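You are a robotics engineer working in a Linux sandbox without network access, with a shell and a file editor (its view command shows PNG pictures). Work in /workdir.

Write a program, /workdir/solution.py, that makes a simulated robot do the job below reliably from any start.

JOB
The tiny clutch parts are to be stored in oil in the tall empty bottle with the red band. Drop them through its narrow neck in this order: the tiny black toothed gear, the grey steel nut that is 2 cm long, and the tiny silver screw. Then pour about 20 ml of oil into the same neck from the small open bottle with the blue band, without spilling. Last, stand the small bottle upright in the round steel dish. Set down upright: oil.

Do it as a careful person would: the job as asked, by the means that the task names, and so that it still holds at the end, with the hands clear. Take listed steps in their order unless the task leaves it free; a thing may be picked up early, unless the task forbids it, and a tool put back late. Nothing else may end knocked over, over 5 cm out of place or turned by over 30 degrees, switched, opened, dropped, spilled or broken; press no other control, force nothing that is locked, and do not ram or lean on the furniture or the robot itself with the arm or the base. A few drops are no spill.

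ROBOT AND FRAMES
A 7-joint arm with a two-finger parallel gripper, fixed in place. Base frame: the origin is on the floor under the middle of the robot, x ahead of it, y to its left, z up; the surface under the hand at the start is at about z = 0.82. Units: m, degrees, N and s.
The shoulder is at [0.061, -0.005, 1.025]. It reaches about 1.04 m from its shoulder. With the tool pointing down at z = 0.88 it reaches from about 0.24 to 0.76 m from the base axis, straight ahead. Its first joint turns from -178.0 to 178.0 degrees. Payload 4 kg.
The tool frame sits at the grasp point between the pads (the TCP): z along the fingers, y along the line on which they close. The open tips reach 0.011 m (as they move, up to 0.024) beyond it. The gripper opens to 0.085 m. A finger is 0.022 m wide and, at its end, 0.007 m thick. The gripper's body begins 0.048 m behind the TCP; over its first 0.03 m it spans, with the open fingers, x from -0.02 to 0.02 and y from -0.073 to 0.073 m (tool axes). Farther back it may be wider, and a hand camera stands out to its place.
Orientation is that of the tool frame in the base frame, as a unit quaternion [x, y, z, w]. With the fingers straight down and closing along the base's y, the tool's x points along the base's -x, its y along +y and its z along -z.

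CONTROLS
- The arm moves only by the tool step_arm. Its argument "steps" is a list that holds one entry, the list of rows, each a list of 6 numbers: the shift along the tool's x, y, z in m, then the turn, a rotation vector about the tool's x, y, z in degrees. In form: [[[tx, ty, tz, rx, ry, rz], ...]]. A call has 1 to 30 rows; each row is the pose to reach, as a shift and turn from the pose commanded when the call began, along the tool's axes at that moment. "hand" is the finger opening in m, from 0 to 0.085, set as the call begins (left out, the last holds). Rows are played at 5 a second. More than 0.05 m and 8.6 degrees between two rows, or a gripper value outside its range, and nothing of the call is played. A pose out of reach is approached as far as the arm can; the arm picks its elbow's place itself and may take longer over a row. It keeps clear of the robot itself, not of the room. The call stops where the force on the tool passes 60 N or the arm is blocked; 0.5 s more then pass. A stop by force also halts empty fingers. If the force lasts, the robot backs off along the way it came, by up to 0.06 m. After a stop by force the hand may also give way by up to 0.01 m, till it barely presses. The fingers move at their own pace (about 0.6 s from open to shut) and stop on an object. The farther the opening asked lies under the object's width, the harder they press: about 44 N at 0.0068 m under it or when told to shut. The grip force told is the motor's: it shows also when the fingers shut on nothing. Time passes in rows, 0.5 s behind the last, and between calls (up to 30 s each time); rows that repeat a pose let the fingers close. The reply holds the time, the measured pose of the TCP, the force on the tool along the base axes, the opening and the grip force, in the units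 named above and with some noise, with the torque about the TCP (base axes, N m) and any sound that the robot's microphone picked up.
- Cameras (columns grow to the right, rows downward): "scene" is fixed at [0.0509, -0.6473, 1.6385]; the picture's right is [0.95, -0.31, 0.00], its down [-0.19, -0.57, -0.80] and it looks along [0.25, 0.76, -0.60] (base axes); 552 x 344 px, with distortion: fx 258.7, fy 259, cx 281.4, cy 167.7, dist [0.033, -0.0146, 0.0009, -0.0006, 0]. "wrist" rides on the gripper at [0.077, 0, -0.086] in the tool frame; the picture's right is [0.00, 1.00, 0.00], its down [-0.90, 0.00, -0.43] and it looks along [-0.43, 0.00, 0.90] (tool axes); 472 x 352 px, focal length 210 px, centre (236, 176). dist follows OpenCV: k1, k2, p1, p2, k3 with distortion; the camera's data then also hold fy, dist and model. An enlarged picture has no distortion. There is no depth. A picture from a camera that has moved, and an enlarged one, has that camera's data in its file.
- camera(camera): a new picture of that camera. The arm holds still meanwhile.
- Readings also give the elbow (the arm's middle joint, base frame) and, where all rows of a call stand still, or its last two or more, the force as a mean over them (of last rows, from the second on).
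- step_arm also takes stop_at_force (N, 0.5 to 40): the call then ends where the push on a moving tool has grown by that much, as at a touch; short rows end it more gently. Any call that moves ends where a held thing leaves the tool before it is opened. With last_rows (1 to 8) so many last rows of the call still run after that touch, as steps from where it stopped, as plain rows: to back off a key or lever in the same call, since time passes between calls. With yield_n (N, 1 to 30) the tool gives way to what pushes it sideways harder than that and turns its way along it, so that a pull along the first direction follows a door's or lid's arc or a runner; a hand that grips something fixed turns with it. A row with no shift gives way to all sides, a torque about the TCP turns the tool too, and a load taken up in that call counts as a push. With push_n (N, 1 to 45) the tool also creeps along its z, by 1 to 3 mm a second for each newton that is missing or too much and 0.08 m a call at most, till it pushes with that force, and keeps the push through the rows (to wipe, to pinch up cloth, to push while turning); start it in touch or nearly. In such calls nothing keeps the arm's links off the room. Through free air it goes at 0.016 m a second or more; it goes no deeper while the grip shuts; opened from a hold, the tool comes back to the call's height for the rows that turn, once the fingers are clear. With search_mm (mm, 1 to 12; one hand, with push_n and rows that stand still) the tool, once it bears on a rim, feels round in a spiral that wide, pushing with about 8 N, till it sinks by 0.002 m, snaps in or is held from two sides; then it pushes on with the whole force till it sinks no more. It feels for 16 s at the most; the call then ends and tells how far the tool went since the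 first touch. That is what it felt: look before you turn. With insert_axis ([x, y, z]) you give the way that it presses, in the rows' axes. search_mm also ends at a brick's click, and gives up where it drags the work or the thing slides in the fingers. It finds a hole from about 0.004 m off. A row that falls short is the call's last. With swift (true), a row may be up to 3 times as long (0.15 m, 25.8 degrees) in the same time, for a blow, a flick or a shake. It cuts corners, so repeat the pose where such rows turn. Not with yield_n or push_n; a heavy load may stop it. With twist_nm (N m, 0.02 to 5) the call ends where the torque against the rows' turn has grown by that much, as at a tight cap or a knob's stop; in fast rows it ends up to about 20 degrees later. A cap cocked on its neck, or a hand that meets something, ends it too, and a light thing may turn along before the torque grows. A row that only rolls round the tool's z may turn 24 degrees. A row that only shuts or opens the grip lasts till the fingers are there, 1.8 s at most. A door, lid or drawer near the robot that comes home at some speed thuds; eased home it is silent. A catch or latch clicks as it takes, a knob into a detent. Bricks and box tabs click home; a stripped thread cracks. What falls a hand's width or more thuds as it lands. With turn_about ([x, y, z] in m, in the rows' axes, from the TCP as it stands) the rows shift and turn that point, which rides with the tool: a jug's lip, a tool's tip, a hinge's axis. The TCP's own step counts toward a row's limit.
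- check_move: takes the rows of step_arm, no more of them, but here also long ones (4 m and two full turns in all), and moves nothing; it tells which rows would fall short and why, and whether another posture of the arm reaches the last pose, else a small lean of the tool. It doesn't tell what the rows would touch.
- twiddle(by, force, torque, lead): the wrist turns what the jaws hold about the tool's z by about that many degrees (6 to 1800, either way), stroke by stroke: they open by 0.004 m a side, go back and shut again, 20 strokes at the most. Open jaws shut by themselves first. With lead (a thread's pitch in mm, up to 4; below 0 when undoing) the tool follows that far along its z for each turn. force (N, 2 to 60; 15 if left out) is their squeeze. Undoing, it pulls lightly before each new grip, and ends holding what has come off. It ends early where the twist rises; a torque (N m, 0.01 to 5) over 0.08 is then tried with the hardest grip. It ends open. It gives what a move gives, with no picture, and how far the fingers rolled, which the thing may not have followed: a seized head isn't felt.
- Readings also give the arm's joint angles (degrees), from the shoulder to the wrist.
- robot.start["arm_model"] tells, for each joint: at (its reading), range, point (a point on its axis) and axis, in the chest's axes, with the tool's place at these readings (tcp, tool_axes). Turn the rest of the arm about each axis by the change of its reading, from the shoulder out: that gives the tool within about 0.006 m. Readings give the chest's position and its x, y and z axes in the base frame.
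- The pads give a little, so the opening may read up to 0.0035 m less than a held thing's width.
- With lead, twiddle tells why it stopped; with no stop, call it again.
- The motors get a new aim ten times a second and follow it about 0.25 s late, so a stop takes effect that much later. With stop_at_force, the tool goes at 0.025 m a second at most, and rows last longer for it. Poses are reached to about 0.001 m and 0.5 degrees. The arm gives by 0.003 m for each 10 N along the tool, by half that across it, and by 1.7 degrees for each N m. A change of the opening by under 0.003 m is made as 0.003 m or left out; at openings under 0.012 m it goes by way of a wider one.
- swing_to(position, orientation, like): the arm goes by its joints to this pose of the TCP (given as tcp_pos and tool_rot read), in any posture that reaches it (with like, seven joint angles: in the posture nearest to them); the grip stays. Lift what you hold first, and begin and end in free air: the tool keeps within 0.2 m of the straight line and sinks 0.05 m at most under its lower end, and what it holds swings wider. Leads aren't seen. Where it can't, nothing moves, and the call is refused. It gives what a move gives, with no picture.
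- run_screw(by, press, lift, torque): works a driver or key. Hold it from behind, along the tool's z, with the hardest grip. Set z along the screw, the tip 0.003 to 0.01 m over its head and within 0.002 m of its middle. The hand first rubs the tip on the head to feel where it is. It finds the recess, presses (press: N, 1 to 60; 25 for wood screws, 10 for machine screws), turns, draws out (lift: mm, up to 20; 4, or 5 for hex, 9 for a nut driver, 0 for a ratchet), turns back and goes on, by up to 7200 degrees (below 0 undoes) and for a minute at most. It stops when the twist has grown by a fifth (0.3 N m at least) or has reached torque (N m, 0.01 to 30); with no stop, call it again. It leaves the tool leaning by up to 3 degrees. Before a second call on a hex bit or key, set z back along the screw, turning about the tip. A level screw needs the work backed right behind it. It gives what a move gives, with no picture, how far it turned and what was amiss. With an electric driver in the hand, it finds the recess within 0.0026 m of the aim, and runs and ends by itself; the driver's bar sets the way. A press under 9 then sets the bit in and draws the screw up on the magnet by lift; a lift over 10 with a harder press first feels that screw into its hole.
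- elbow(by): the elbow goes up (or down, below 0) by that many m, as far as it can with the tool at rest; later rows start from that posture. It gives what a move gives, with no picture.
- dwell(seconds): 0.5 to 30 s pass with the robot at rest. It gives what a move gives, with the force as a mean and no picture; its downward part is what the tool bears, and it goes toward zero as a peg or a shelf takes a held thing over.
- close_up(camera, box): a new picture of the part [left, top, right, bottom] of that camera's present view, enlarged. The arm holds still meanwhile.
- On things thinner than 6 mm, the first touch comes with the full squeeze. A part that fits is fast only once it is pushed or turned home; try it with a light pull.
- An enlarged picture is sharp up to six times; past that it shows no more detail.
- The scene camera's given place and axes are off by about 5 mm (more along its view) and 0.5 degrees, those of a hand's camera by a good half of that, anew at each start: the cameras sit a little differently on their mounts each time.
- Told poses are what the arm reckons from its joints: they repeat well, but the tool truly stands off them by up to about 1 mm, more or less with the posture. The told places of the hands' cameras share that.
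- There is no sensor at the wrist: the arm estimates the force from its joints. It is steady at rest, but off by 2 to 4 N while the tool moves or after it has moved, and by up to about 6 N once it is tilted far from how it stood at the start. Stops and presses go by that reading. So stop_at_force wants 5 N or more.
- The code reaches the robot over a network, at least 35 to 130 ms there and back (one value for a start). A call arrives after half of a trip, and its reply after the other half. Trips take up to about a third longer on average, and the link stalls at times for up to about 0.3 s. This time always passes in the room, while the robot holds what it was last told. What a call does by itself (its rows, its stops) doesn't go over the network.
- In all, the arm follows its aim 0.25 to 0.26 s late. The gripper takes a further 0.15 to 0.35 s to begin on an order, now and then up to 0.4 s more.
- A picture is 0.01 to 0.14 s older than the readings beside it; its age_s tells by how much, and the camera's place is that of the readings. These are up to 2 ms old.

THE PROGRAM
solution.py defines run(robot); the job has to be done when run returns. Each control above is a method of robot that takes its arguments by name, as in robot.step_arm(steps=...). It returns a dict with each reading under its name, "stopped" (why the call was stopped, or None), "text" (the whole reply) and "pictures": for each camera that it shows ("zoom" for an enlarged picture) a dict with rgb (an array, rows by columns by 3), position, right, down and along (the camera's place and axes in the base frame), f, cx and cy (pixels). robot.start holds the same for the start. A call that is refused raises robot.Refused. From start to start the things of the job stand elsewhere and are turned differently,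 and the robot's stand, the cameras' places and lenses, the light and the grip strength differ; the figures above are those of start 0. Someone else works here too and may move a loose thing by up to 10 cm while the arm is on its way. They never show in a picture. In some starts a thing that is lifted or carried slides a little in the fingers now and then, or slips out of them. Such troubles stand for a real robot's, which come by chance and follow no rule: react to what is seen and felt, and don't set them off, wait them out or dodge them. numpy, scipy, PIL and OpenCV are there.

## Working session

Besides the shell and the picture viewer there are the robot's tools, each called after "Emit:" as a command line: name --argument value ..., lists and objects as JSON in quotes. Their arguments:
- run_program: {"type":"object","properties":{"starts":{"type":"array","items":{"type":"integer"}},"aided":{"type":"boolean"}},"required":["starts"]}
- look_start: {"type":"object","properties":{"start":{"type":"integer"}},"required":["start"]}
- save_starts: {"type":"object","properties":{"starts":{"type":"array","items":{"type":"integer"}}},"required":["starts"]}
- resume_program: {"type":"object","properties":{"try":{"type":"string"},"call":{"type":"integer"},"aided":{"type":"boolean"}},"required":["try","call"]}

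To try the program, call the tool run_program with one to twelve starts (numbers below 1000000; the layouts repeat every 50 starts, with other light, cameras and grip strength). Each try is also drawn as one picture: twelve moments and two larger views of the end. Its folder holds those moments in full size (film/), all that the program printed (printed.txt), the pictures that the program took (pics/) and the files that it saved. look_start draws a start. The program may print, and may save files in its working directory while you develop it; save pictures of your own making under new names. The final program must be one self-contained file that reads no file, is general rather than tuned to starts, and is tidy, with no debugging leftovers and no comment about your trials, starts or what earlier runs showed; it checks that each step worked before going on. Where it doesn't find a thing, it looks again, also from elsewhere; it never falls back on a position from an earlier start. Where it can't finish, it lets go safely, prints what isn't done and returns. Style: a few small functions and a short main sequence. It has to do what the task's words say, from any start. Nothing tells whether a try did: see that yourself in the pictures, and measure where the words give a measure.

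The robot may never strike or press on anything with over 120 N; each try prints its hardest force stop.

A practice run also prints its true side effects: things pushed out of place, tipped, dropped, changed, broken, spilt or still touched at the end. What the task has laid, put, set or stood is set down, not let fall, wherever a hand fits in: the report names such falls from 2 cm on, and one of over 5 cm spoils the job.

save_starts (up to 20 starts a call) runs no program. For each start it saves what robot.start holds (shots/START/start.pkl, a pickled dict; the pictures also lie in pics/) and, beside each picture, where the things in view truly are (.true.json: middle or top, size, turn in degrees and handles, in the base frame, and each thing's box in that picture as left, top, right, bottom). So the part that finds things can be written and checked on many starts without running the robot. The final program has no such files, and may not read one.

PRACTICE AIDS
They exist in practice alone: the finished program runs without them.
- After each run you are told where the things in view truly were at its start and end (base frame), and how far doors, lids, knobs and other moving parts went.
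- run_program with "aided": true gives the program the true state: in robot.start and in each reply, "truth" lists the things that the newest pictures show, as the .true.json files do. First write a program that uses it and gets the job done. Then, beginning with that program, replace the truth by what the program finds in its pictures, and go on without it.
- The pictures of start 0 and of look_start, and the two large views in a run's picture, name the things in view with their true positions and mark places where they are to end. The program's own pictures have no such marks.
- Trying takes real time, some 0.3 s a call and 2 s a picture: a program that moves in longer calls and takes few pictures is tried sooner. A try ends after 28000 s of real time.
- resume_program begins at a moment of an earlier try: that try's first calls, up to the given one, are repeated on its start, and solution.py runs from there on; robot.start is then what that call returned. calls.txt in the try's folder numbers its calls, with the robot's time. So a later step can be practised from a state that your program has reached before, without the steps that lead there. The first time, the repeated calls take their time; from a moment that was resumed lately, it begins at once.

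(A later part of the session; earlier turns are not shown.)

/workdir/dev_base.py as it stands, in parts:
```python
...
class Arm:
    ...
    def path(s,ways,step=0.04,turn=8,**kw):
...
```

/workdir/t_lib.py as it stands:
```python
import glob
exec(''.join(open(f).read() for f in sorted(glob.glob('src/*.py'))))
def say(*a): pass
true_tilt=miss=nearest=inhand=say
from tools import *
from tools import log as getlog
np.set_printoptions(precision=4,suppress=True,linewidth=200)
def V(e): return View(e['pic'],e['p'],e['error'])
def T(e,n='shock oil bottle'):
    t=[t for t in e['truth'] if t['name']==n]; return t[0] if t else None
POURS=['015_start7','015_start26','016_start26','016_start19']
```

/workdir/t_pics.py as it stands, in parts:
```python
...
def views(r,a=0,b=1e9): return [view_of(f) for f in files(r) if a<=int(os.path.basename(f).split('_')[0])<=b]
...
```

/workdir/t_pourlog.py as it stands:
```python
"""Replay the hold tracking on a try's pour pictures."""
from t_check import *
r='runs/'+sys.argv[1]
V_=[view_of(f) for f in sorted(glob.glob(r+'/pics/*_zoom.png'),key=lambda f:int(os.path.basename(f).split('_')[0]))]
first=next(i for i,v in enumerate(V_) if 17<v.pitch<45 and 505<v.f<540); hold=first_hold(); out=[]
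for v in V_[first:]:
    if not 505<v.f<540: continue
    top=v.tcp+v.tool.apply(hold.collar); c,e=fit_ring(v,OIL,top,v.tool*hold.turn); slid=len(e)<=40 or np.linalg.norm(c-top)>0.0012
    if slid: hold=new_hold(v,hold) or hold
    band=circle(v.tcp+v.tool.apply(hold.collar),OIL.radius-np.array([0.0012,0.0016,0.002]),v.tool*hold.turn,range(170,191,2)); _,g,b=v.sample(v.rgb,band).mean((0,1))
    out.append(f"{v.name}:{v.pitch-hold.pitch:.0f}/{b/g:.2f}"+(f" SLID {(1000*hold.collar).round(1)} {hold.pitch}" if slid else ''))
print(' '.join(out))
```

View /workdir/m.png

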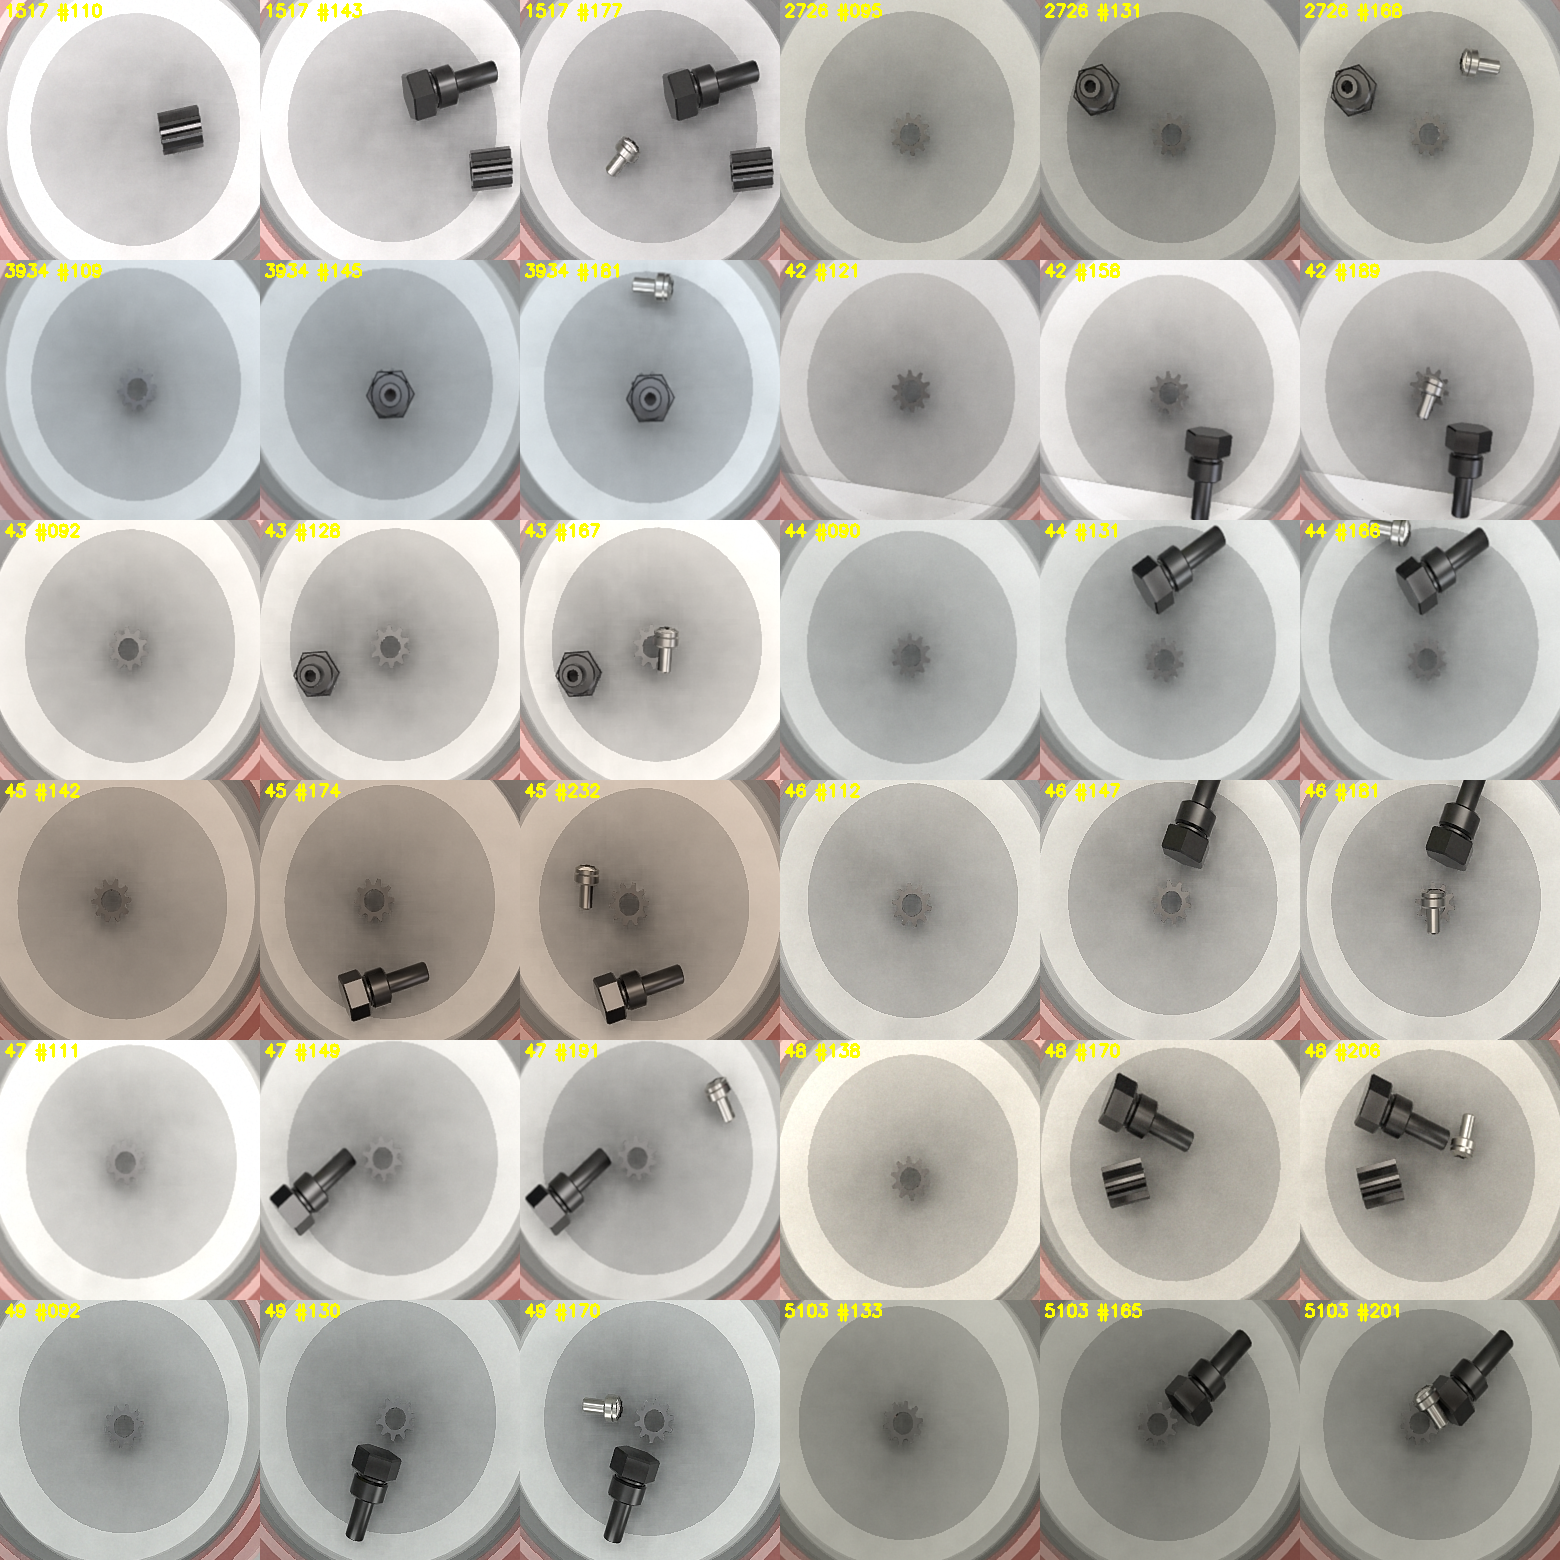

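```bash
cd /workdir && ls runs/061_start45 && for s in 42 43 44 45 46 47 48 49 1517 2726 3934 5103; do echo "== $s: $(wc -l < runs/061_start$s/calls.txt) calls"; python t_pourlog.py 061_start$s; done
```

```text
calls.txt
film
film.png
pics
printed.txt
solution.py
== 42: 276 calls
203:1/1.40 SLID [ 29.6   3.  -27.2] 39.5 205:0/1.38 207:0/1.31 210:0/1.27 212:1/1.34 215:20/1.49 218:41/1.42 221:52/1.38 224:62/1.33 226:64/1.33 228:64/1.33 230:65/1.32 232:67/1.31 234:67/1.31 236:69/1.31 238:69/1.31 240:71/1.30 242:71/1.29 244:73/1.29 247:74/1.28 249:74/1.28 251:76/1.22 253:76/1.08 255:78/0.59 257:78/0.48 259:80/0.49 261:80/0.50 263:81/0.54 265:83/0.52 267:83/0.46 269:84/0.48 271:86/0.44 273:87/0.45 275:87/0.46 277:89/0.53 279:90/0.41 282:90/0.49 284:90/0.44 286:91/0.53 288:90/0.49 290:90/0.56 292:90/0.55 294:80/1.22 296:79/1.22 303:0/1.30 305:1/1.34
== 43: 258 calls
183:0/1.38 SLID [ 34.1   1.7 -27. ] 40.0 185:-0/1.30 187:-0/1.27 191:0/1.23 193:0/1.18 195:20/1.39 198:40/1.42 201:52/1.35 204:62/1.30 206:63/1.30 208:64/1.29 210:65/1.29 213:66/1.29 215:67/1.29 217:68/1.29 219:69/1.28 221:70/1.28 223:71/1.27 225:72/1.27 227:74/1.26 229:74/1.25 231:75/1.25 233:76/1.24 235:77/0.75 237:78/0.52 239:79/0.49 242:80/0.45 244:81/0.44 246:82/0.43 248:83/0.41 250:84/0.46 252:85/0.43 254:86/0.45 256:87/0.42 258:88/0.39 260:89/0.39 262:90/0.43 264:90/0.46 266:90/0.52 268:90/0.52 270:90/0.48 273:90/0.54 275:80/1.22 277:79/1.22 284:0/1.35 286:0/1.45
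== 44: 256 calls
181:1/1.38 SLID [ 34.6  -3.4 -25.4] 39.0 183:1/1.32 186:-0/1.31 SLID [ 32.7  -3.3 -25.5] 40.0 189:-0/1.34 191:-0/1.35 193:20/1.45 196:42/1.43 SLID [ 33.8  -3.2 -23.5] 37.5 199:52/1.38 202:62/1.32 205:63/1.32 207:64/1.31 209:65/1.31 211:66/1.31 213:67/1.30 215:68/1.30 217:69/1.29 219:70/1.29 221:71/1.29 223:72/1.29 225:73/1.28 227:74/1.28 229:75/1.27 231:76/1.25 234:77/0.52 236:78/0.46 238:79/0.45 240:80/0.45 242:81/0.41 244:82/0.43 246:83/0.37 248:84/0.42 250:85/0.40 252:86/0.43 254:87/0.41 256:88/0.40 258:89/0.42 260:90/0.41 262:90/0.47 265:90/0.51 267:90/0.50 269:90/0.54 271:90/0.53 273:79/1.22 275:79/1.22 282:1/1.48 SLID [ 31.4  -3.2 -23.8] 37.0 284:1/1.52
== 45: 320 calls
247:0/1.40 SLID [ 36.6   1.  -29.4] 39.5 249:1/1.40 251:1/1.36 255:1/1.39 257:-0/1.42 259:20/1.40 262:40/1.30 265:52/1.22 268:62/1.17 270:63/1.17 272:64/1.15 274:65/1.15 276:66/1.15 278:67/1.15 280:68/1.15 282:69/1.14 285:70/1.13 287:71/1.13 289:72/1.13 291:73/1.12 293:74/1.12 295:75/1.12 297:76/1.12 299:77/1.13 301:78/1.12 303:79/0.87 305:80/0.49 307:81/0.40 309:82/0.40 311:83/0.38 313:84/0.36 315:85/0.38 317:86/0.33 319:87/0.39 322:88/0.39 324:89/0.43 326:90/0.40 328:91/0.49 330:92/0.43 332:92/0.61 334:92/0.42 336:92/0.58 338:92/0.67 340:92/0.66 342:82/1.09 344:81/1.08 351:-0/1.41 353:-0/1.42
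== 46: 271 calls
194:-1/1.53 SLID [ 36.7   0.4 -32.8] 40.5 196:-1/1.52 198:-1/1.51 202:-1/1.46 204:-0/1.47 206:20/1.46 209:40/1.38 212:52/1.32 215:62/1.27 217:63/1.27 219:64/1.26 221:65/1.25 223:66/1.26 226:67/1.25 228:68/1.24 230:69/1.24 232:70/1.24 234:71/1.23 236:72/1.23 238:73/1.23 240:74/1.22 242:75/1.22 244:76/1.22 246:77/1.21 248:78/0.71 250:79/0.54 252:80/0.45 254:81/0.45 256:82/0.43 259:83/0.41 261:84/0.41 263:85/0.37 265:86/0.38 267:87/0.51 269:88/0.46 271:89/0.38 273:90/0.42 275:91/0.51 277:91/0.43 279:91/0.58 281:90/0.48 283:91/0.51 285:80/1.16 287:79/1.17 294:0/1.46 296:-0/1.48
== 47: 284 calls
207:0/1.44 209:0/1.34 211:-0/1.33 214:-0/1.30 216:-0/1.21 SLID [ 35.    0.4 -29.6] 40.0 219:19/1.37 222:40/1.42 225:52/1.34 228:62/1.28 230:62/1.27 232:63/1.27 234:64/1.27 236:65/1.26 238:67/1.26 240:67/1.26 242:68/1.25 244:69/1.25 247:71/1.25 249:71/1.24 251:72/1.24 253:73/1.23 255:74/1.23 257:75/1.22 259:76/1.22 261:77/1.21 263:78/1.21 265:79/0.80 267:80/0.50 269:81/0.49 271:83/0.45 273:83/0.45 275:84/0.45 278:85/0.45 280:86/0.38 282:88/0.44 284:89/0.41 286:89/0.42 288:90/0.41 290:91/0.43 292:92/0.47 294:91/0.44 296:92/0.53 298:91/0.52 300:92/0.54 302:80/1.16 304:81/1.16 311:-0/1.37 313:-1/1.43
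== 48: 294 calls
222:0/1.45 SLID [ 34.9   2.4 -31.6] 40.0 224:-0/1.44 226:1/1.40 SLID [ 31.1   2.4 -32.4] 38.5 229:2/1.44 232:0/1.41 234:20/1.42 237:42/1.33 SLID [ 30.1   2.4 -30.5] 36.5 240:52/1.29 243:62/1.27 245:63/1.26 247:64/1.25 249:65/1.25 251:66/1.24 253:67/1.23 255:68/1.23 257:69/1.22 259:70/1.23 262:71/1.22 264:72/1.22 266:73/1.21 268:74/1.21 270:75/1.20 272:76/1.20 274:77/1.19 276:77/1.11 278:79/0.45 280:80/0.41 282:81/0.45 284:82/0.41 286:83/0.39 288:84/0.36 290:85/0.39 292:86/0.37 294:87/0.37 297:88/0.36 299:89/0.43 301:90/0.39 303:91/0.38 305:91/0.41 307:91/0.56 309:92/0.44 311:91/0.53 313:91/0.51 315:80/1.15 317:80/1.15 324:-3/1.44 SLID [ 25.2   2.5 -34.9] 39.0 326:-0/1.46
== 49: 267 calls
185:-0/1.46 SLID [ 31.9   1.4 -21.9] 40.5 187:-1/1.44 190:-1/1.38 193:-1/1.37 195:-0/1.38 197:20/1.48 200:40/1.43 203:51/1.36 206:62/1.30 209:62/1.30 211:64/1.30 213:64/1.30 215:66/1.29 217:67/1.29 219:68/1.29 221:68/1.28 223:70/1.28 225:71/1.27 227:72/1.26 229:72/1.26 231:74/1.25 233:74/1.25 235:76/1.24 238:76/1.24 240:78/1.24 242:79/1.21 244:79/0.62 246:81/0.41 248:82/0.44 250:82/0.44 252:83/0.44 254:84/0.40 256:86/0.41 258:86/0.40 260:88/0.36 262:89/0.37 264:89/0.44 266:90/0.46 269:92/0.41 271:91/0.45 273:92/0.45 275:92/0.50 277:92/0.47 279:92/0.52 281:81/1.19 283:81/1.19 291:-1/1.50 293:-1/1.51
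== 1517: 275 calls
190:-0/1.40 SLID [ 31.4   0.7 -24.9] 40.0 192:-0/1.45 194:-0/1.32 199:0/1.29 201:0/1.23 203:20/1.43 206:40/1.33 209:52/1.28 212:62/1.20 214:63/1.20 216:64/1.20 219:65/1.20 221:66/1.20 223:67/1.20 225:68/1.19 227:69/1.19 229:70/1.18 231:71/1.17 233:72/1.17 235:73/1.16 237:74/1.15 239:75/1.14 241:76/1.14 243:77/1.14 245:78/1.13 247:79/1.13 249:80/1.11 252:81/1.08 254:82/0.56 256:83/0.49 258:84/0.46 260:85/0.40 262:86/0.36 264:87/0.45 266:88/0.39 268:89/0.36 270:90/0.39 272:91/0.43 274:92/0.42 276:93/0.43 278:94/0.43 280:94/0.45 282:94/0.42 284:94/0.49 287:94/0.54 289:94/0.50 291:83/1.08 293:83/1.05 300:0/1.45 302:0/1.55
== 2726: 267 calls
183:1/1.43 SLID [ 33.4   3.4 -29.8] 39.0 185:1/1.42 188:1/1.39 191:1/1.42 193:1/1.43 195:20/1.43 198:41/1.40 201:53/1.37 204:63/1.36 207:63/1.35 209:65/1.34 211:65/1.34 213:67/1.33 215:67/1.34 217:69/1.33 219:69/1.33 221:70/1.33 223:71/1.32 225:72/1.32 227:74/1.32 229:75/1.31 231:76/1.31 233:76/1.30 236:78/1.30 238:79/1.30 240:79/1.28 242:81/0.98 244:82/0.41 246:82/0.51 248:84/0.43 250:85/0.45 252:85/0.41 254:86/0.44 256:87/0.44 258:88/0.38 260:90/0.41 262:90/0.43 264:92/0.46 267:92/0.38 269:94/0.51 271:94/0.49 273:94/0.48 275:94/0.45 277:94/0.51 279:94/0.52 281:83/1.23 283:83/1.23 291:1/1.37 293:0/1.42
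== 3934: 276 calls
196:0/1.52 SLID [ 32.3  -0.6 -23.4] 39.5 198:0/1.52 201:0/1.50 204:0/1.47 206:0/1.48 208:20/1.51 211:40/1.43 214:52/1.38 218:62/1.33 220:63/1.32 222:64/1.32 224:65/1.31 226:66/1.31 228:67/1.30 230:68/1.30 232:69/1.30 234:70/1.30 236:71/1.29 238:72/1.29 240:73/1.28 242:74/1.28 244:75/1.27 247:76/1.27 249:77/1.26 251:78/1.26 253:79/1.26 255:80/0.96 257:81/0.49 259:82/0.52 261:83/0.46 263:84/0.46 265:85/0.44 267:86/0.42 269:87/0.54 271:88/0.73 273:89/0.43 275:90/0.54 278:91/0.40 280:92/0.52 282:93/0.45 284:93/0.64 286:93/0.60 288:93/0.55 290:93/0.56 292:93/0.50 294:82/1.22 296:82/1.22 303:1/1.51 SLID [ 29.7  -0.9 -24.9] 39.0 305:-0/1.58
== 5103: 289 calls
217:1/1.40 SLID [ 35.   -2.1 -25.7] 39.5 219:0/1.39 221:1/1.33 SLID [ 29.7  -2.1 -25.2] 39.5 224:1/1.33 226:0/1.33 228:22/1.43 SLID [ 27.6  -2.2 -23.7] 38.0 232:41/1.38 235:53/1.30 238:63/1.25 240:64/1.25 242:65/1.25 244:66/1.24 246:67/1.25 248:68/1.24 250:69/1.24 252:70/1.23 254:71/1.23 256:72/1.22 258:73/1.22 260:74/1.21 262:75/1.20 265:76/1.17 267:77/0.93 269:78/0.85 271:79/0.47 273:80/0.41 275:81/0.38 277:82/0.36 279:83/0.38 281:84/0.40 283:85/0.33 285:86/0.37 287:87/0.35 289:88/0.34 291:89/0.33 293:90/0.34 295:91/0.37 297:92/0.40 300:91/0.48 302:91/0.36 304:92/0.52 306:92/0.50 308:81/1.12 310:81/1.12 317:-1/1.41 SLID [ 25.8  -2.2 -25.8] 39.5 319:-3/1.28 SLID [ 23.3  -2.2 -28.4] 42.0
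```

```bash
cd /workdir && sed -n 1,12p runs/061_start45/calls.txt && echo ... && sed -n 170,236p runs/061_start45/calls.txt | cut -c1-200; python t_pics.py 061_start45 174 232 5 0.6
```

```text
1 1.0 s step_arm
2 8.5 s swing_to
3 10.9 s step_arm
4 11.0 s close_up
5 13.7 s step_arm
6 13.8 s close_up
7 15.4 s step_arm
8 15.5 s close_up
9 18.8 s step_arm
10 18.9 s close_up
11 20.1 s step_arm
12 20.2 s close_up
...
170 279.0 s step_arm
171 279.1 s close_up
172 281.6 s step_arm
173 281.7 s close_up
174 284.2 s step_arm
175 284.3 s close_up
176 286.7 s step_arm
177 286.8 s close_up
178 289.2 s step_arm
179 289.2 s close_up
180 291.1 s step_arm
181 295.3 s step_arm
182 300.1 s step_arm
183 302.1 s step_arm
184 303.7 s step_arm
185 306.1 s step_arm
186 309.6 s step_arm
187 309.8 s close_up
188 311.4 s step_arm
189 313.2 s step_arm
190 315.0 s step_arm
191 317.0 s step_arm
192 318.2 s step_arm
193 320.6 s step_arm
194 320.6 s close_up
195 322.5 s step_arm
196 322.6 s close_up
197 324.8 s step_arm
198 326.2 s step_arm
199 328.6 s step_arm
200 328.6 s close_up
201 331.1 s step_arm
202 331.2 s close_up
203 335.0 s step_arm
204 336.0 s step_arm
205 338.3 s swing_to
206 340.5 s step_arm
207 340.6 s close_up
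208 342.6 s step_arm
209 344.6 s step_arm
210 344.7 s close_up
211 346.5 s step_arm
212 346.6 s close_up
213 349.2 s step_arm
214 349.3 s close_up
215 352.9 s step_arm
216 353.0 s close_up
217 353.2 s close_up
218 355.6 s step_arm
219 355.7 s close_up
220 357.7 s step_arm
221 357.8 s close_up
222 359.8 s step_arm
223 359.9 s close_up
224 360.1 s close_up
225 361.7 s step_arm
226 361.8 s close_up
227 361.9 s close_up
228 363.3 s step_arm
229 363.4 s close_up
230 363.5 s close_up
231 364.6 s step_arm
232 364.6 s close_up
233 365.7 s step_arm
234 365.8 s close_up
235 366.8 s step_arm
236 366.9 s close_up
174 zoom 4.0 pitch 90 tcp [0.352 0.057 0.954] aim [0.424 0.072]
178 zoom 2.5 pitch 90 tcp [0.642 0.092 1.053] aim [0.717 0.105]
180 zoom 6.0 pitch 90 tcp [0.663 0.031 1.054] aim [0.741 0.034]
182 zoom 6.0 pitch 90 tcp [0.554 0.101 1.053] aim [0.629 0.116]
184 zoom 3.5 pitch 90 tcp [0.349 0.057 1.054] aim [0.425 0.071]
186 zoom 3.5 pitch 90 tcp [ 0.363 -0.025  1.054] aim [ 0.439 -0.031]
189 zoom 5.0 pitch 90 tcp [0.553 0.102 1.054] aim [0.629 0.116]
191 zoom 5.0 pitch 90 tcp [0.535 0.196 1.053] aim [0.628 0.116]
193 zoom 5.0 pitch 90 tcp [0.575 0.008 1.054] aim [0.629 0.118]
202 zoom 2.5 pitch 90 tcp [0.554 0.102 1.053] aim [0.629 0.115]
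204 zoom 6.0 pitch 90 tcp [0.571 0.132 1.054] aim [0.644 0.152]
207 zoom 3.5 pitch 90 tcp [0.349 0.055 1.053] aim [0.425 0.07 ]
209 zoom 5.0 pitch 90 tcp [0.57  0.132 1.052] aim [0.644 0.152]
211 zoom 5.0 pitch 90 tcp [0.547 0.225 1.053] aim [0.645 0.15 ]
213 zoom 5.0 pitch 90 tcp [0.597 0.039 1.053] aim [0.643 0.152]
222 zoom 3.5 pitch 90 tcp [0.425 0.07  1.062] aim [0.359 0.058]
230 zoom 3.5 pitch 90 tcp [0.349 0.057 1.053] aim [0.425 0.071]
232 zoom 4.0 pitch 90 tcp [0.352 0.056 0.953] aim [0.424 0.071]
```

View /workdir/m.png

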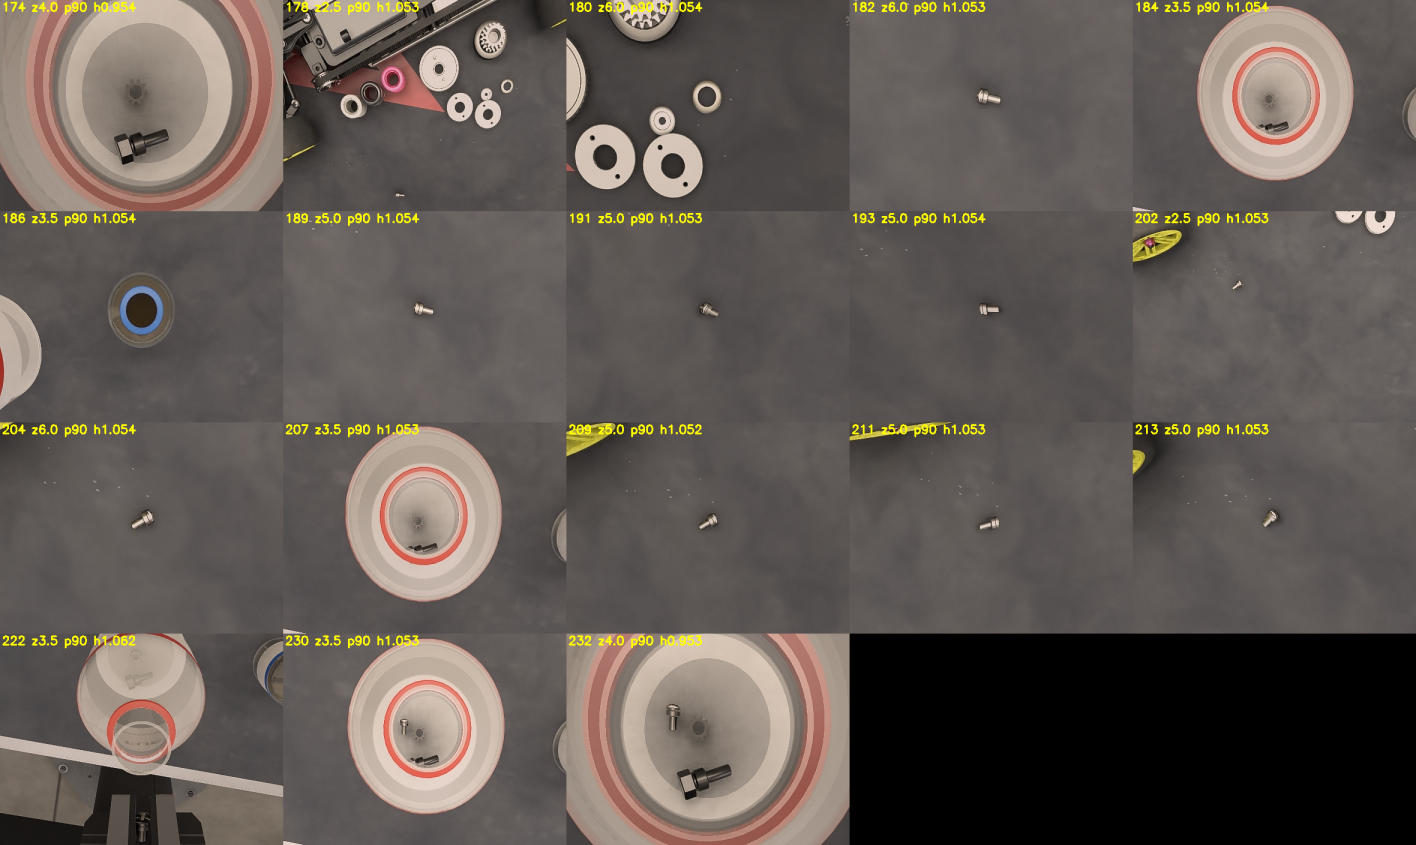

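```bash
cd /workdir && cat > t_events.py <<'EOF'
"""Count pick attempts (triples of zoom-5 pictures) and checks per try."""
from t_pics import *
for r in sorted(glob.glob('runs/061_*')):
    V_=views(r[5:])
    s=' '.join(f"{v.name}:{v.f/209.5:.1f}" + ('*' if 815<v.f<860 else '') for v in V_ if abs(v.pitch-90)<3 and not (505<v.f<540 and v.tcp[2]<1.0))
    print(r[5:],s,'\n')
EOF
python t_events.py; sed -n '/^def pick/,/^def /p' solution.py | head -120; grep -n '^def ' solution.py
```

```text
061_start1517 005:1.8 010:1.8 013:3.5 015:3.5 017:3.5 020:3.5 022:3.5 025:3.5 027:3.5 030:3.5 032:4.0* 036:1.8 046:1.8 048:1.8 051:3.5 053:1.8 058:1.8 061:1.8 066:2.0 068:2.5 071:2.5 073:2.5 075:2.5 078:2.5 080:6.0 083:6.0 085:5.0 087:5.0 090:5.0 100:3.5 108:3.5 110:4.0* 114:2.5 116:6.0 118:5.0 120:5.0 123:5.0 133:3.5 141:3.5 143:4.0* 146:2.5 148:6.0 151:6.0 153:5.0 155:5.0 157:5.0 167:3.5 174:3.5 177:4.0* 181:3.5 208:3.5 308:3.5 311:2.0 

061_start2726 005:1.8 008:3.5 010:3.5 013:3.5 015:3.5 017:3.5 020:3.5 022:3.5 025:3.5 027:4.0* 031:1.8 033:3.5 036:1.8 041:1.8 043:2.0 046:2.5 048:2.5 051:2.5 053:2.5 056:6.0 058:2.5 061:6.0 063:6.0 066:3.5 068:5.0 070:5.0 073:5.0 084:3.5 093:3.5 095:4.0* 098:2.5 101:6.0 103:3.5 105:5.0 108:5.0 110:5.0 120:3.5 128:3.5 131:4.0* 134:2.5 136:6.0 139:6.0 141:3.5 143:5.0 145:5.0 148:5.0 158:3.5 165:3.5 168:4.0* 172:3.5 174:3.5 200:3.5 302:3.5 304:2.0 

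061_start3934 005:1.8 008:3.5 010:3.5 013:3.5 015:3.5 017:3.5 020:3.5 022:3.5 025:3.5 027:4.0* 031:1.8 033:3.5 036:1.8 041:1.8 043:1.8 048:2.0 051:2.5 053:2.5 056:2.5 058:2.5 061:2.5 063:6.0 066:2.5 068:2.5 071:2.5 073:2.5 076:6.0 078:6.0 081:3.5 083:5.0 085:5.0 088:5.0 099:3.5 107:3.5 109:4.0* 113:2.5 115:6.0 118:3.5 120:5.0 122:5.0 124:5.0 134:3.5 142:3.5 145:4.0* 148:2.5 150:6.0 152:6.0 155:3.5 157:5.0 159:5.0 161:5.0 171:3.5 178:3.5 181:4.0* 185:3.5 187:3.5 213:3.5 312:3.5 314:2.0 

061_start42 005:1.8 008:3.5 010:3.5 012:3.5 015:3.5 017:3.5 020:3.5 022:3.5 025:3.5 027:4.0* 031:1.8 041:1.8 043:1.8 056:3.5 059:1.8 064:2.0 066:2.5 069:2.5 071:2.5 074:6.0 076:2.5 079:2.5 081:2.5 084:2.5 086:2.5 089:2.5 091:6.0 093:6.0 096:5.0 098:5.0 100:5.0 111:3.5 119:3.5 121:4.0* 125:2.5 127:6.0 129:6.0 131:6.0 134:5.0 136:5.0 138:5.0 148:3.5 156:3.5 158:4.0* 161:2.5 164:6.0 166:5.0 168:5.0 170:5.0 180:3.5 187:3.5 189:4.0* 194:3.5 220:3.5 312:3.5 314:2.0 

061_start43 005:1.8 008:3.5 010:3.5 012:3.5 015:3.5 017:3.5 020:3.5 022:3.5 025:3.5 027:4.0* 031:1.8 033:3.5 036:1.8 041:2.0 043:2.5 046:2.5 048:2.5 051:2.5 053:6.0 056:2.5 058:6.0 061:6.0 063:3.5 066:5.0 068:5.0 070:5.0 081:3.5 090:3.5 092:4.0* 096:2.5 098:6.0 101:3.5 103:5.0 105:5.0 108:5.0 118:3.5 126:3.5 128:4.0* 131:2.5 134:6.0 136:6.0 138:3.5 140:3.5 143:5.0 145:5.0 147:5.0 157:3.5 165:3.5 167:4.0* 172:3.5 174:3.5 200:3.5 292:3.5 295:2.0 

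061_start44 005:1.8 008:3.5 010:3.5 012:3.5 015:3.5 017:3.5 020:3.5 022:3.5 025:3.5 027:4.0* 031:1.8 033:3.5 036:1.8 041:2.0 043:2.5 046:2.5 048:2.5 051:2.5 053:6.0 056:2.5 058:6.0 061:6.0 063:5.0 065:5.0 068:5.0 079:3.5 088:3.5 090:4.0* 094:2.5 097:6.0 099:6.0 101:6.0 104:3.5 106:5.0 108:5.0 111:5.0 121:3.5 129:3.5 131:4.0* 134:2.5 136:6.0 139:3.5 141:5.0 143:5.0 145:5.0 156:3.5 163:3.5 166:4.0* 170:3.5 172:3.5 198:3.5 291:3.5 293:2.0 

061_start45 005:1.8 008:3.5 010:3.5 013:3.5 015:3.5 017:3.5 020:3.5 022:3.5 025:3.5 027:4.0* 031:1.8 033:3.5 036:1.8 041:1.8 043:1.8 048:2.0 051:2.5 053:2.5 056:6.0 058:6.0 061:6.0 063:2.5 066:6.0 068:6.0 071:6.0 073:2.5 076:2.5 078:2.5 081:6.0 083:6.0 085:6.0 088:2.5 091:6.0 093:6.0 096:2.5 098:2.5 100:6.0 103:2.5 105:2.5 108:2.5 110:6.0 112:6.0 115:6.0 117:5.0 119:5.0 122:5.0 132:3.5 140:3.5 142:4.0* 145:2.5 148:6.0 150:5.0 152:5.0 154:5.0 164:3.5 172:3.5 174:4.0* 178:2.5 180:6.0 182:6.0 184:3.5 186:3.5 189:5.0 191:5.0 193:5.0 202:2.5 204:6.0 207:3.5 209:5.0 211:5.0 213:5.0 222:3.5 230:3.5 232:4.0* 236:3.5 238:3.5 264:3.5 359:3.5 362:2.0 

061_start46 005:1.8 008:3.5 010:3.5 012:3.5 015:3.5 017:3.5 020:3.5 022:3.5 025:3.5 027:4.0* 031:1.8 039:1.8 042:1.8 044:3.5 047:1.8 052:1.8 054:1.8 059:2.0 062:2.5 064:2.5 067:6.0 069:6.0 072:2.5 074:2.5 076:2.5 079:6.0 081:6.0 084:3.5 086:5.0 088:5.0 091:5.0 102:3.5 110:3.5 112:4.0* 116:2.5 118:6.0 120:3.5 122:5.0 125:5.0 127:5.0 137:3.5 145:3.5 147:4.0* 150:2.5 152:6.0 155:3.5 157:5.0 159:5.0 161:5.0 171:3.5 178:3.5 181:4.0* 185:3.5 211:3.5 303:3.5 307:2.0 

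061_start47 005:1.8 008:3.5 010:3.5 013:3.5 015:3.5 017:3.5 020:3.5 022:3.5 025:3.5 027:4.0* 031:1.8 036:3.5 038:1.8 041:2.0 043:2.5 046:2.5 048:6.0 051:6.0 053:2.5 056:6.0 058:2.5 061:2.5 063:6.0 066:2.5 068:2.5 071:2.5 073:2.5 076:6.0 078:6.0 081:3.5 083:3.5 085:5.0 088:5.0 090:5.0 101:3.5 109:3.5 111:4.0* 115:2.5 117:6.0 119:3.5 122:3.5 124:5.0 126:5.0 128:5.0 138:3.5 146:3.5 149:4.0* 152:2.5 154:6.0 156:6.0 159:6.0 161:6.0 163:3.5 165:3.5 167:5.0 170:5.0 172:5.0 181:3.5 189:3.5 191:4.0* 196:3.5 198:3.5 224:3.5 320:3.5 322:2.0 

061_start48 005:1.8 008:3.5 010:3.5 013:3.5 015:3.5 017:3.5 020:3.5 022:3.5 025:3.5 027:4.0* 031:1.8 033:3.5 036:1.8 041:1.8 043:1.8 048:2.0 051:2.5 053:6.0 056:2.5 058:6.0 061:6.0 063:6.0 066:6.0 068:2.5 071:6.0 073:2.5 076:2.5 078:6.0 081:2.5 083:6.0 086:6.0 088:2.5 091:6.0 093:6.0 096:2.5 098:2.5 100:6.0 103:2.5 105:2.5 108:2.5 110:6.0 112:5.0 115:5.0 117:5.0 127:3.5 136:3.5 138:4.0* 141:2.5 144:6.0 146:5.0 148:5.0 150:5.0 160:3.5 168:3.5 170:4.0* 174:2.5 176:6.0 178:6.0 180:3.5 182:5.0 185:5.0 187:5.0 197:3.5 204:3.5 206:4.0* 211:3.5 213:3.5 239:3.5 333:3.5 335:2.0 

061_start49 005:1.8 008:3.5 010:3.5 012:3.5 015:3.5 017:3.5 020:3.5 022:3.5 025:3.5 027:4.0* 031:1.8 033:3.5 036:1.8 041:2.0 043:2.5 045:2.5 048:2.5 050:2.5 053:2.5 055:6.0 058:6.0 060:3.5 062:3.5 065:5.0 067:5.0 069:5.0 080:3.5 089:3.5 092:4.0* 095:2.5 098:6.0 100:3.5 102:3.5 105:5.0 107:5.0 109:5.0 120:3.5 128:3.5 130:4.0* 134:2.5 136:6.0 138:6.0 140:3.5 143:3.5 145:5.0 147:5.0 149:5.0 160:3.5 167:3.5 170:4.0* 174:3.5 176:3.5 202:3.5 303:3.5 305:2.0 

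061_start5103 005:1.8 008:3.5 010:3.5 013:3.5 015:3.5 017:3.5 020:3.5 022:3.5 025:3.5 027:4.0* 031:1.8 033:3.5 036:1.8 038:2.0 039:3.4 044:1.8 047:1.8 052:2.0 054:2.5 057:2.5 059:6.0 062:6.0 064:2.5 067:2.5 069:6.0 072:2.5 074:2.5 077:6.0 079:6.0 082:2.5 084:6.0 087:2.5 089:2.5 091:6.0 094:2.5 096:2.5 099:2.5 101:6.0 103:6.0 106:3.5 108:5.0 110:5.0 113:5.0 123:3.5 131:3.5 133:4.0* 136:2.5 139:6.0 141:5.0 143:5.0 145:5.0 155:3.5 163:3.5 165:4.0* 169:2.5 171:6.0 173:6.0 175:3.5 177:5.0 180:5.0 182:5.0 191:3.5 199:3.5 201:4.0* 206:3.5 208:3.5 234:3.5 325:3.5 327:2.0 

def pick(arm, part, blob):
    """Take the part up; return its place in the tool frame, allowing for a thin one to creep along the pads."""
    check_neighbours(arm, blob.point)
    pose, spot = plan_pinch(arm, part, blob, list(views_of(arm, blob.point)))
    arm.pinches.append((blob.point, pose.heading))
    arm.grip(PART_OPENING)
    arm.travel(pose.shifted(0.06 * UP))
    arm.go(pose, step=0.003, stop_at_force=7)
    if arm.pose.point[2] < pose.point[2] + 0.0035:
        arm.grip(0.0)
    if not arm.holding or arm.reply["width"] > 0.012:
        arm.grip(PART_OPENING)
        raise Trouble(f"the {part.name} was not caught")
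    arm.taken_at = pose
    arm.go(pose.shifted(0.035 * UP), step=0.01)
    return spot * [0.3 if arm.reply["width"] < 0.006 else 1, 1, 1]


def drop(arm, spot):
59:def bringing(offset, target, heading, pitch):
65:def toward(heading):
69:def bearing(point):
73:def apart(a, b):
77:def count_near(point, others, radius):
81:def joints(pose):
92:def reachable(*poses):
102:def between(start, goal, count):
106:def at_reach(pose, reach):
110:def arc(start, goal):
118:def way(start, goal):
125:def lifted(pose, z):
133:def hand_balls(pose, opening):
148:def room(pose, opening, places):
281:def patch(centre, reach, turn=Rot.identity()):
287:def circle(centre, radii, turn=Rot.identity(), degrees=np.arange(0, 360, 4)):
293:def redness(rgb):
297:def blueness(rgb):
301:def edginess(rgb):
318:def ring_guesses(view, vessel, grid, least):
334:def outer_edge(view, image, centre, radius, span, turn):
345:def ring_misfit(view, edge, centre, vessel, axis=UP):
352:def fit_ring(view, vessel, centre, turn=Rot.identity()):
367:def mount_error(sightings, place):
384:def disc(size):
388:def things_mask(view, step):
405:def toothiness(view, point):
414:def stripes(view, point):
422:def blobs(view, step, lengths, places):
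443:def clearance(view, points, step=0.0003):
452:def cover(view, points):
459:def grips(blob, height, turns=range(0, 360, 5), back=0.0, skew_cost=0.0):
465:def gear_grips(blob):
473:def nut_grips(blob):
482:def screw_grips(blob):
497:def viewpoint(arm, point, height=0.32):
509:def search(arm, near, spacing, height, guesses):
525:def sight(arm, vessel, near):
537:def find_vessel(arm, vessel):
556:def check_neighbours(arm, point):
563:def find_part(arm, part, near, skip):
577:def bottle_floor(arm):
589:def calibrate(arm):
603:def survey(arm):
623:def pinch(arm, grip, lean, shift):
635:def plan_pinch(arm, part, blob, views):
650:def views_of(arm, point):
659:def pick(arm, part, blob):
677:def drop(arm, spot):
698:def has_landed(arm):
705:def shove(arm, point):
722:def bring_over_neck(arm, part, blob):
736:def store_part(arm, part):
766:def is_firm(hold):
770:def first_hold():
775:def shoulder_edge(view, hold):
783:def new_hold(view, hold):
797:def track(arm):
811:def plan_side(arm, hold, foot, others):
826:def release(arm):
832:def let_go(arm):
848:def take_bottle(arm):
875:def oil_in_neck(arm, view):
883:def tilt_to(arm, heading, *tilts):
894:def dose(arm, heading, tilt):
912:def pour_oil(arm):
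928:def stand_in_dish(arm):
946:def attempt(arm, step):
959:def run(robot):
```

```bash
cd /workdir && ls runs/061_start42/film && python t_pics.py 061_start42 93 172 5 0.6 && cp m.png m42.png && python - <<'EOF'
import glob,os,cv2,numpy as np
ims=[]
for r in sorted(glob.glob('runs/061_*')):
    fs=sorted(glob.glob(r+'/pics/*_zoom.png'),key=lambda f:int(os.path.basename(f).split('_')[0]))
    im=cv2.imread(fs[-1]); cv2.putText(im,r.split('start')[1],(5,24),0,0.8,(0,255,255),2); ims.append(cv2.resize(im,(378,282)))
cv2.imwrite('m_end.png',np.vstack([np.hstack(ims[i:i+4]) for i in range(0,12,4)]))
EOF
```

```text
00_0s.png
01_28s.png
02_45s.png
03_75s.png
04_94s.png
05_119s.png
06_142s.png
07_181s.png
08_215s.png
09_273s.png
10_321s.png
11_380s.png
093 zoom 6.0 pitch 90 tcp [0.579 0.123 1.053] aim [0.654 0.139]
096 zoom 5.0 pitch 90 tcp [0.579 0.122 1.054] aim [0.654 0.14 ]
098 zoom 5.0 pitch 90 tcp [0.559 0.217 1.053] aim [0.654 0.14 ]
100 zoom 5.0 pitch 90 tcp [0.603 0.029 1.052] aim [0.653 0.141]
111 zoom 3.5 pitch 90 tcp [0.305 0.037 1.061] aim [0.25 0.03]
119 zoom 3.5 pitch 90 tcp [0.236 0.026 1.054] aim [0.31  0.038]
121 zoom 4.0 pitch 90 tcp [0.231 0.023 0.951] aim [0.31  0.038]
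125 zoom 2.5 pitch 90 tcp [0.579 0.122 1.054] aim [0.653 0.14 ]
127 zoom 6.0 pitch 90 tcp [0.616 0.075 1.053] aim [0.692 0.086]
129 zoom 6.0 pitch 90 tcp [0.507 0.144 1.053] aim [0.58  0.166]
131 zoom 6.0 pitch 90 tcp [0.542 0.204 1.053] aim [0.611 0.235]
134 zoom 5.0 pitch 90 tcp [0.541 0.202 1.054] aim [0.612 0.232]
136 zoom 5.0 pitch 90 tcp [0.505 0.291 1.053] aim [0.611 0.233]
138 zoom 5.0 pitch 90 tcp [0.58  0.114 1.054] aim [0.611 0.231]
148 zoom 3.5 pitch 90 tcp [0.311 0.038 1.061] aim [0.245 0.029]
156 zoom 3.5 pitch 90 tcp [0.235 0.027 1.053] aim [0.311 0.036]
158 zoom 4.0 pitch 90 tcp [0.231 0.022 0.952] aim [0.31  0.038]
161 zoom 2.5 pitch 90 tcp [0.541 0.202 1.053] aim [0.612 0.231]
164 zoom 6.0 pitch 90 tcp [0.507 0.144 1.053] aim [0.58  0.168]
166 zoom 5.0 pitch 90 tcp [0.506 0.145 1.054] aim [0.579 0.168]
168 zoom 5.0 pitch 90 tcp [0.478 0.235 1.054] aim [0.579 0.167]
170 zoom 5.0 pitch 90 tcp [0.537 0.055 1.053] aim [0.58  0.168]
```

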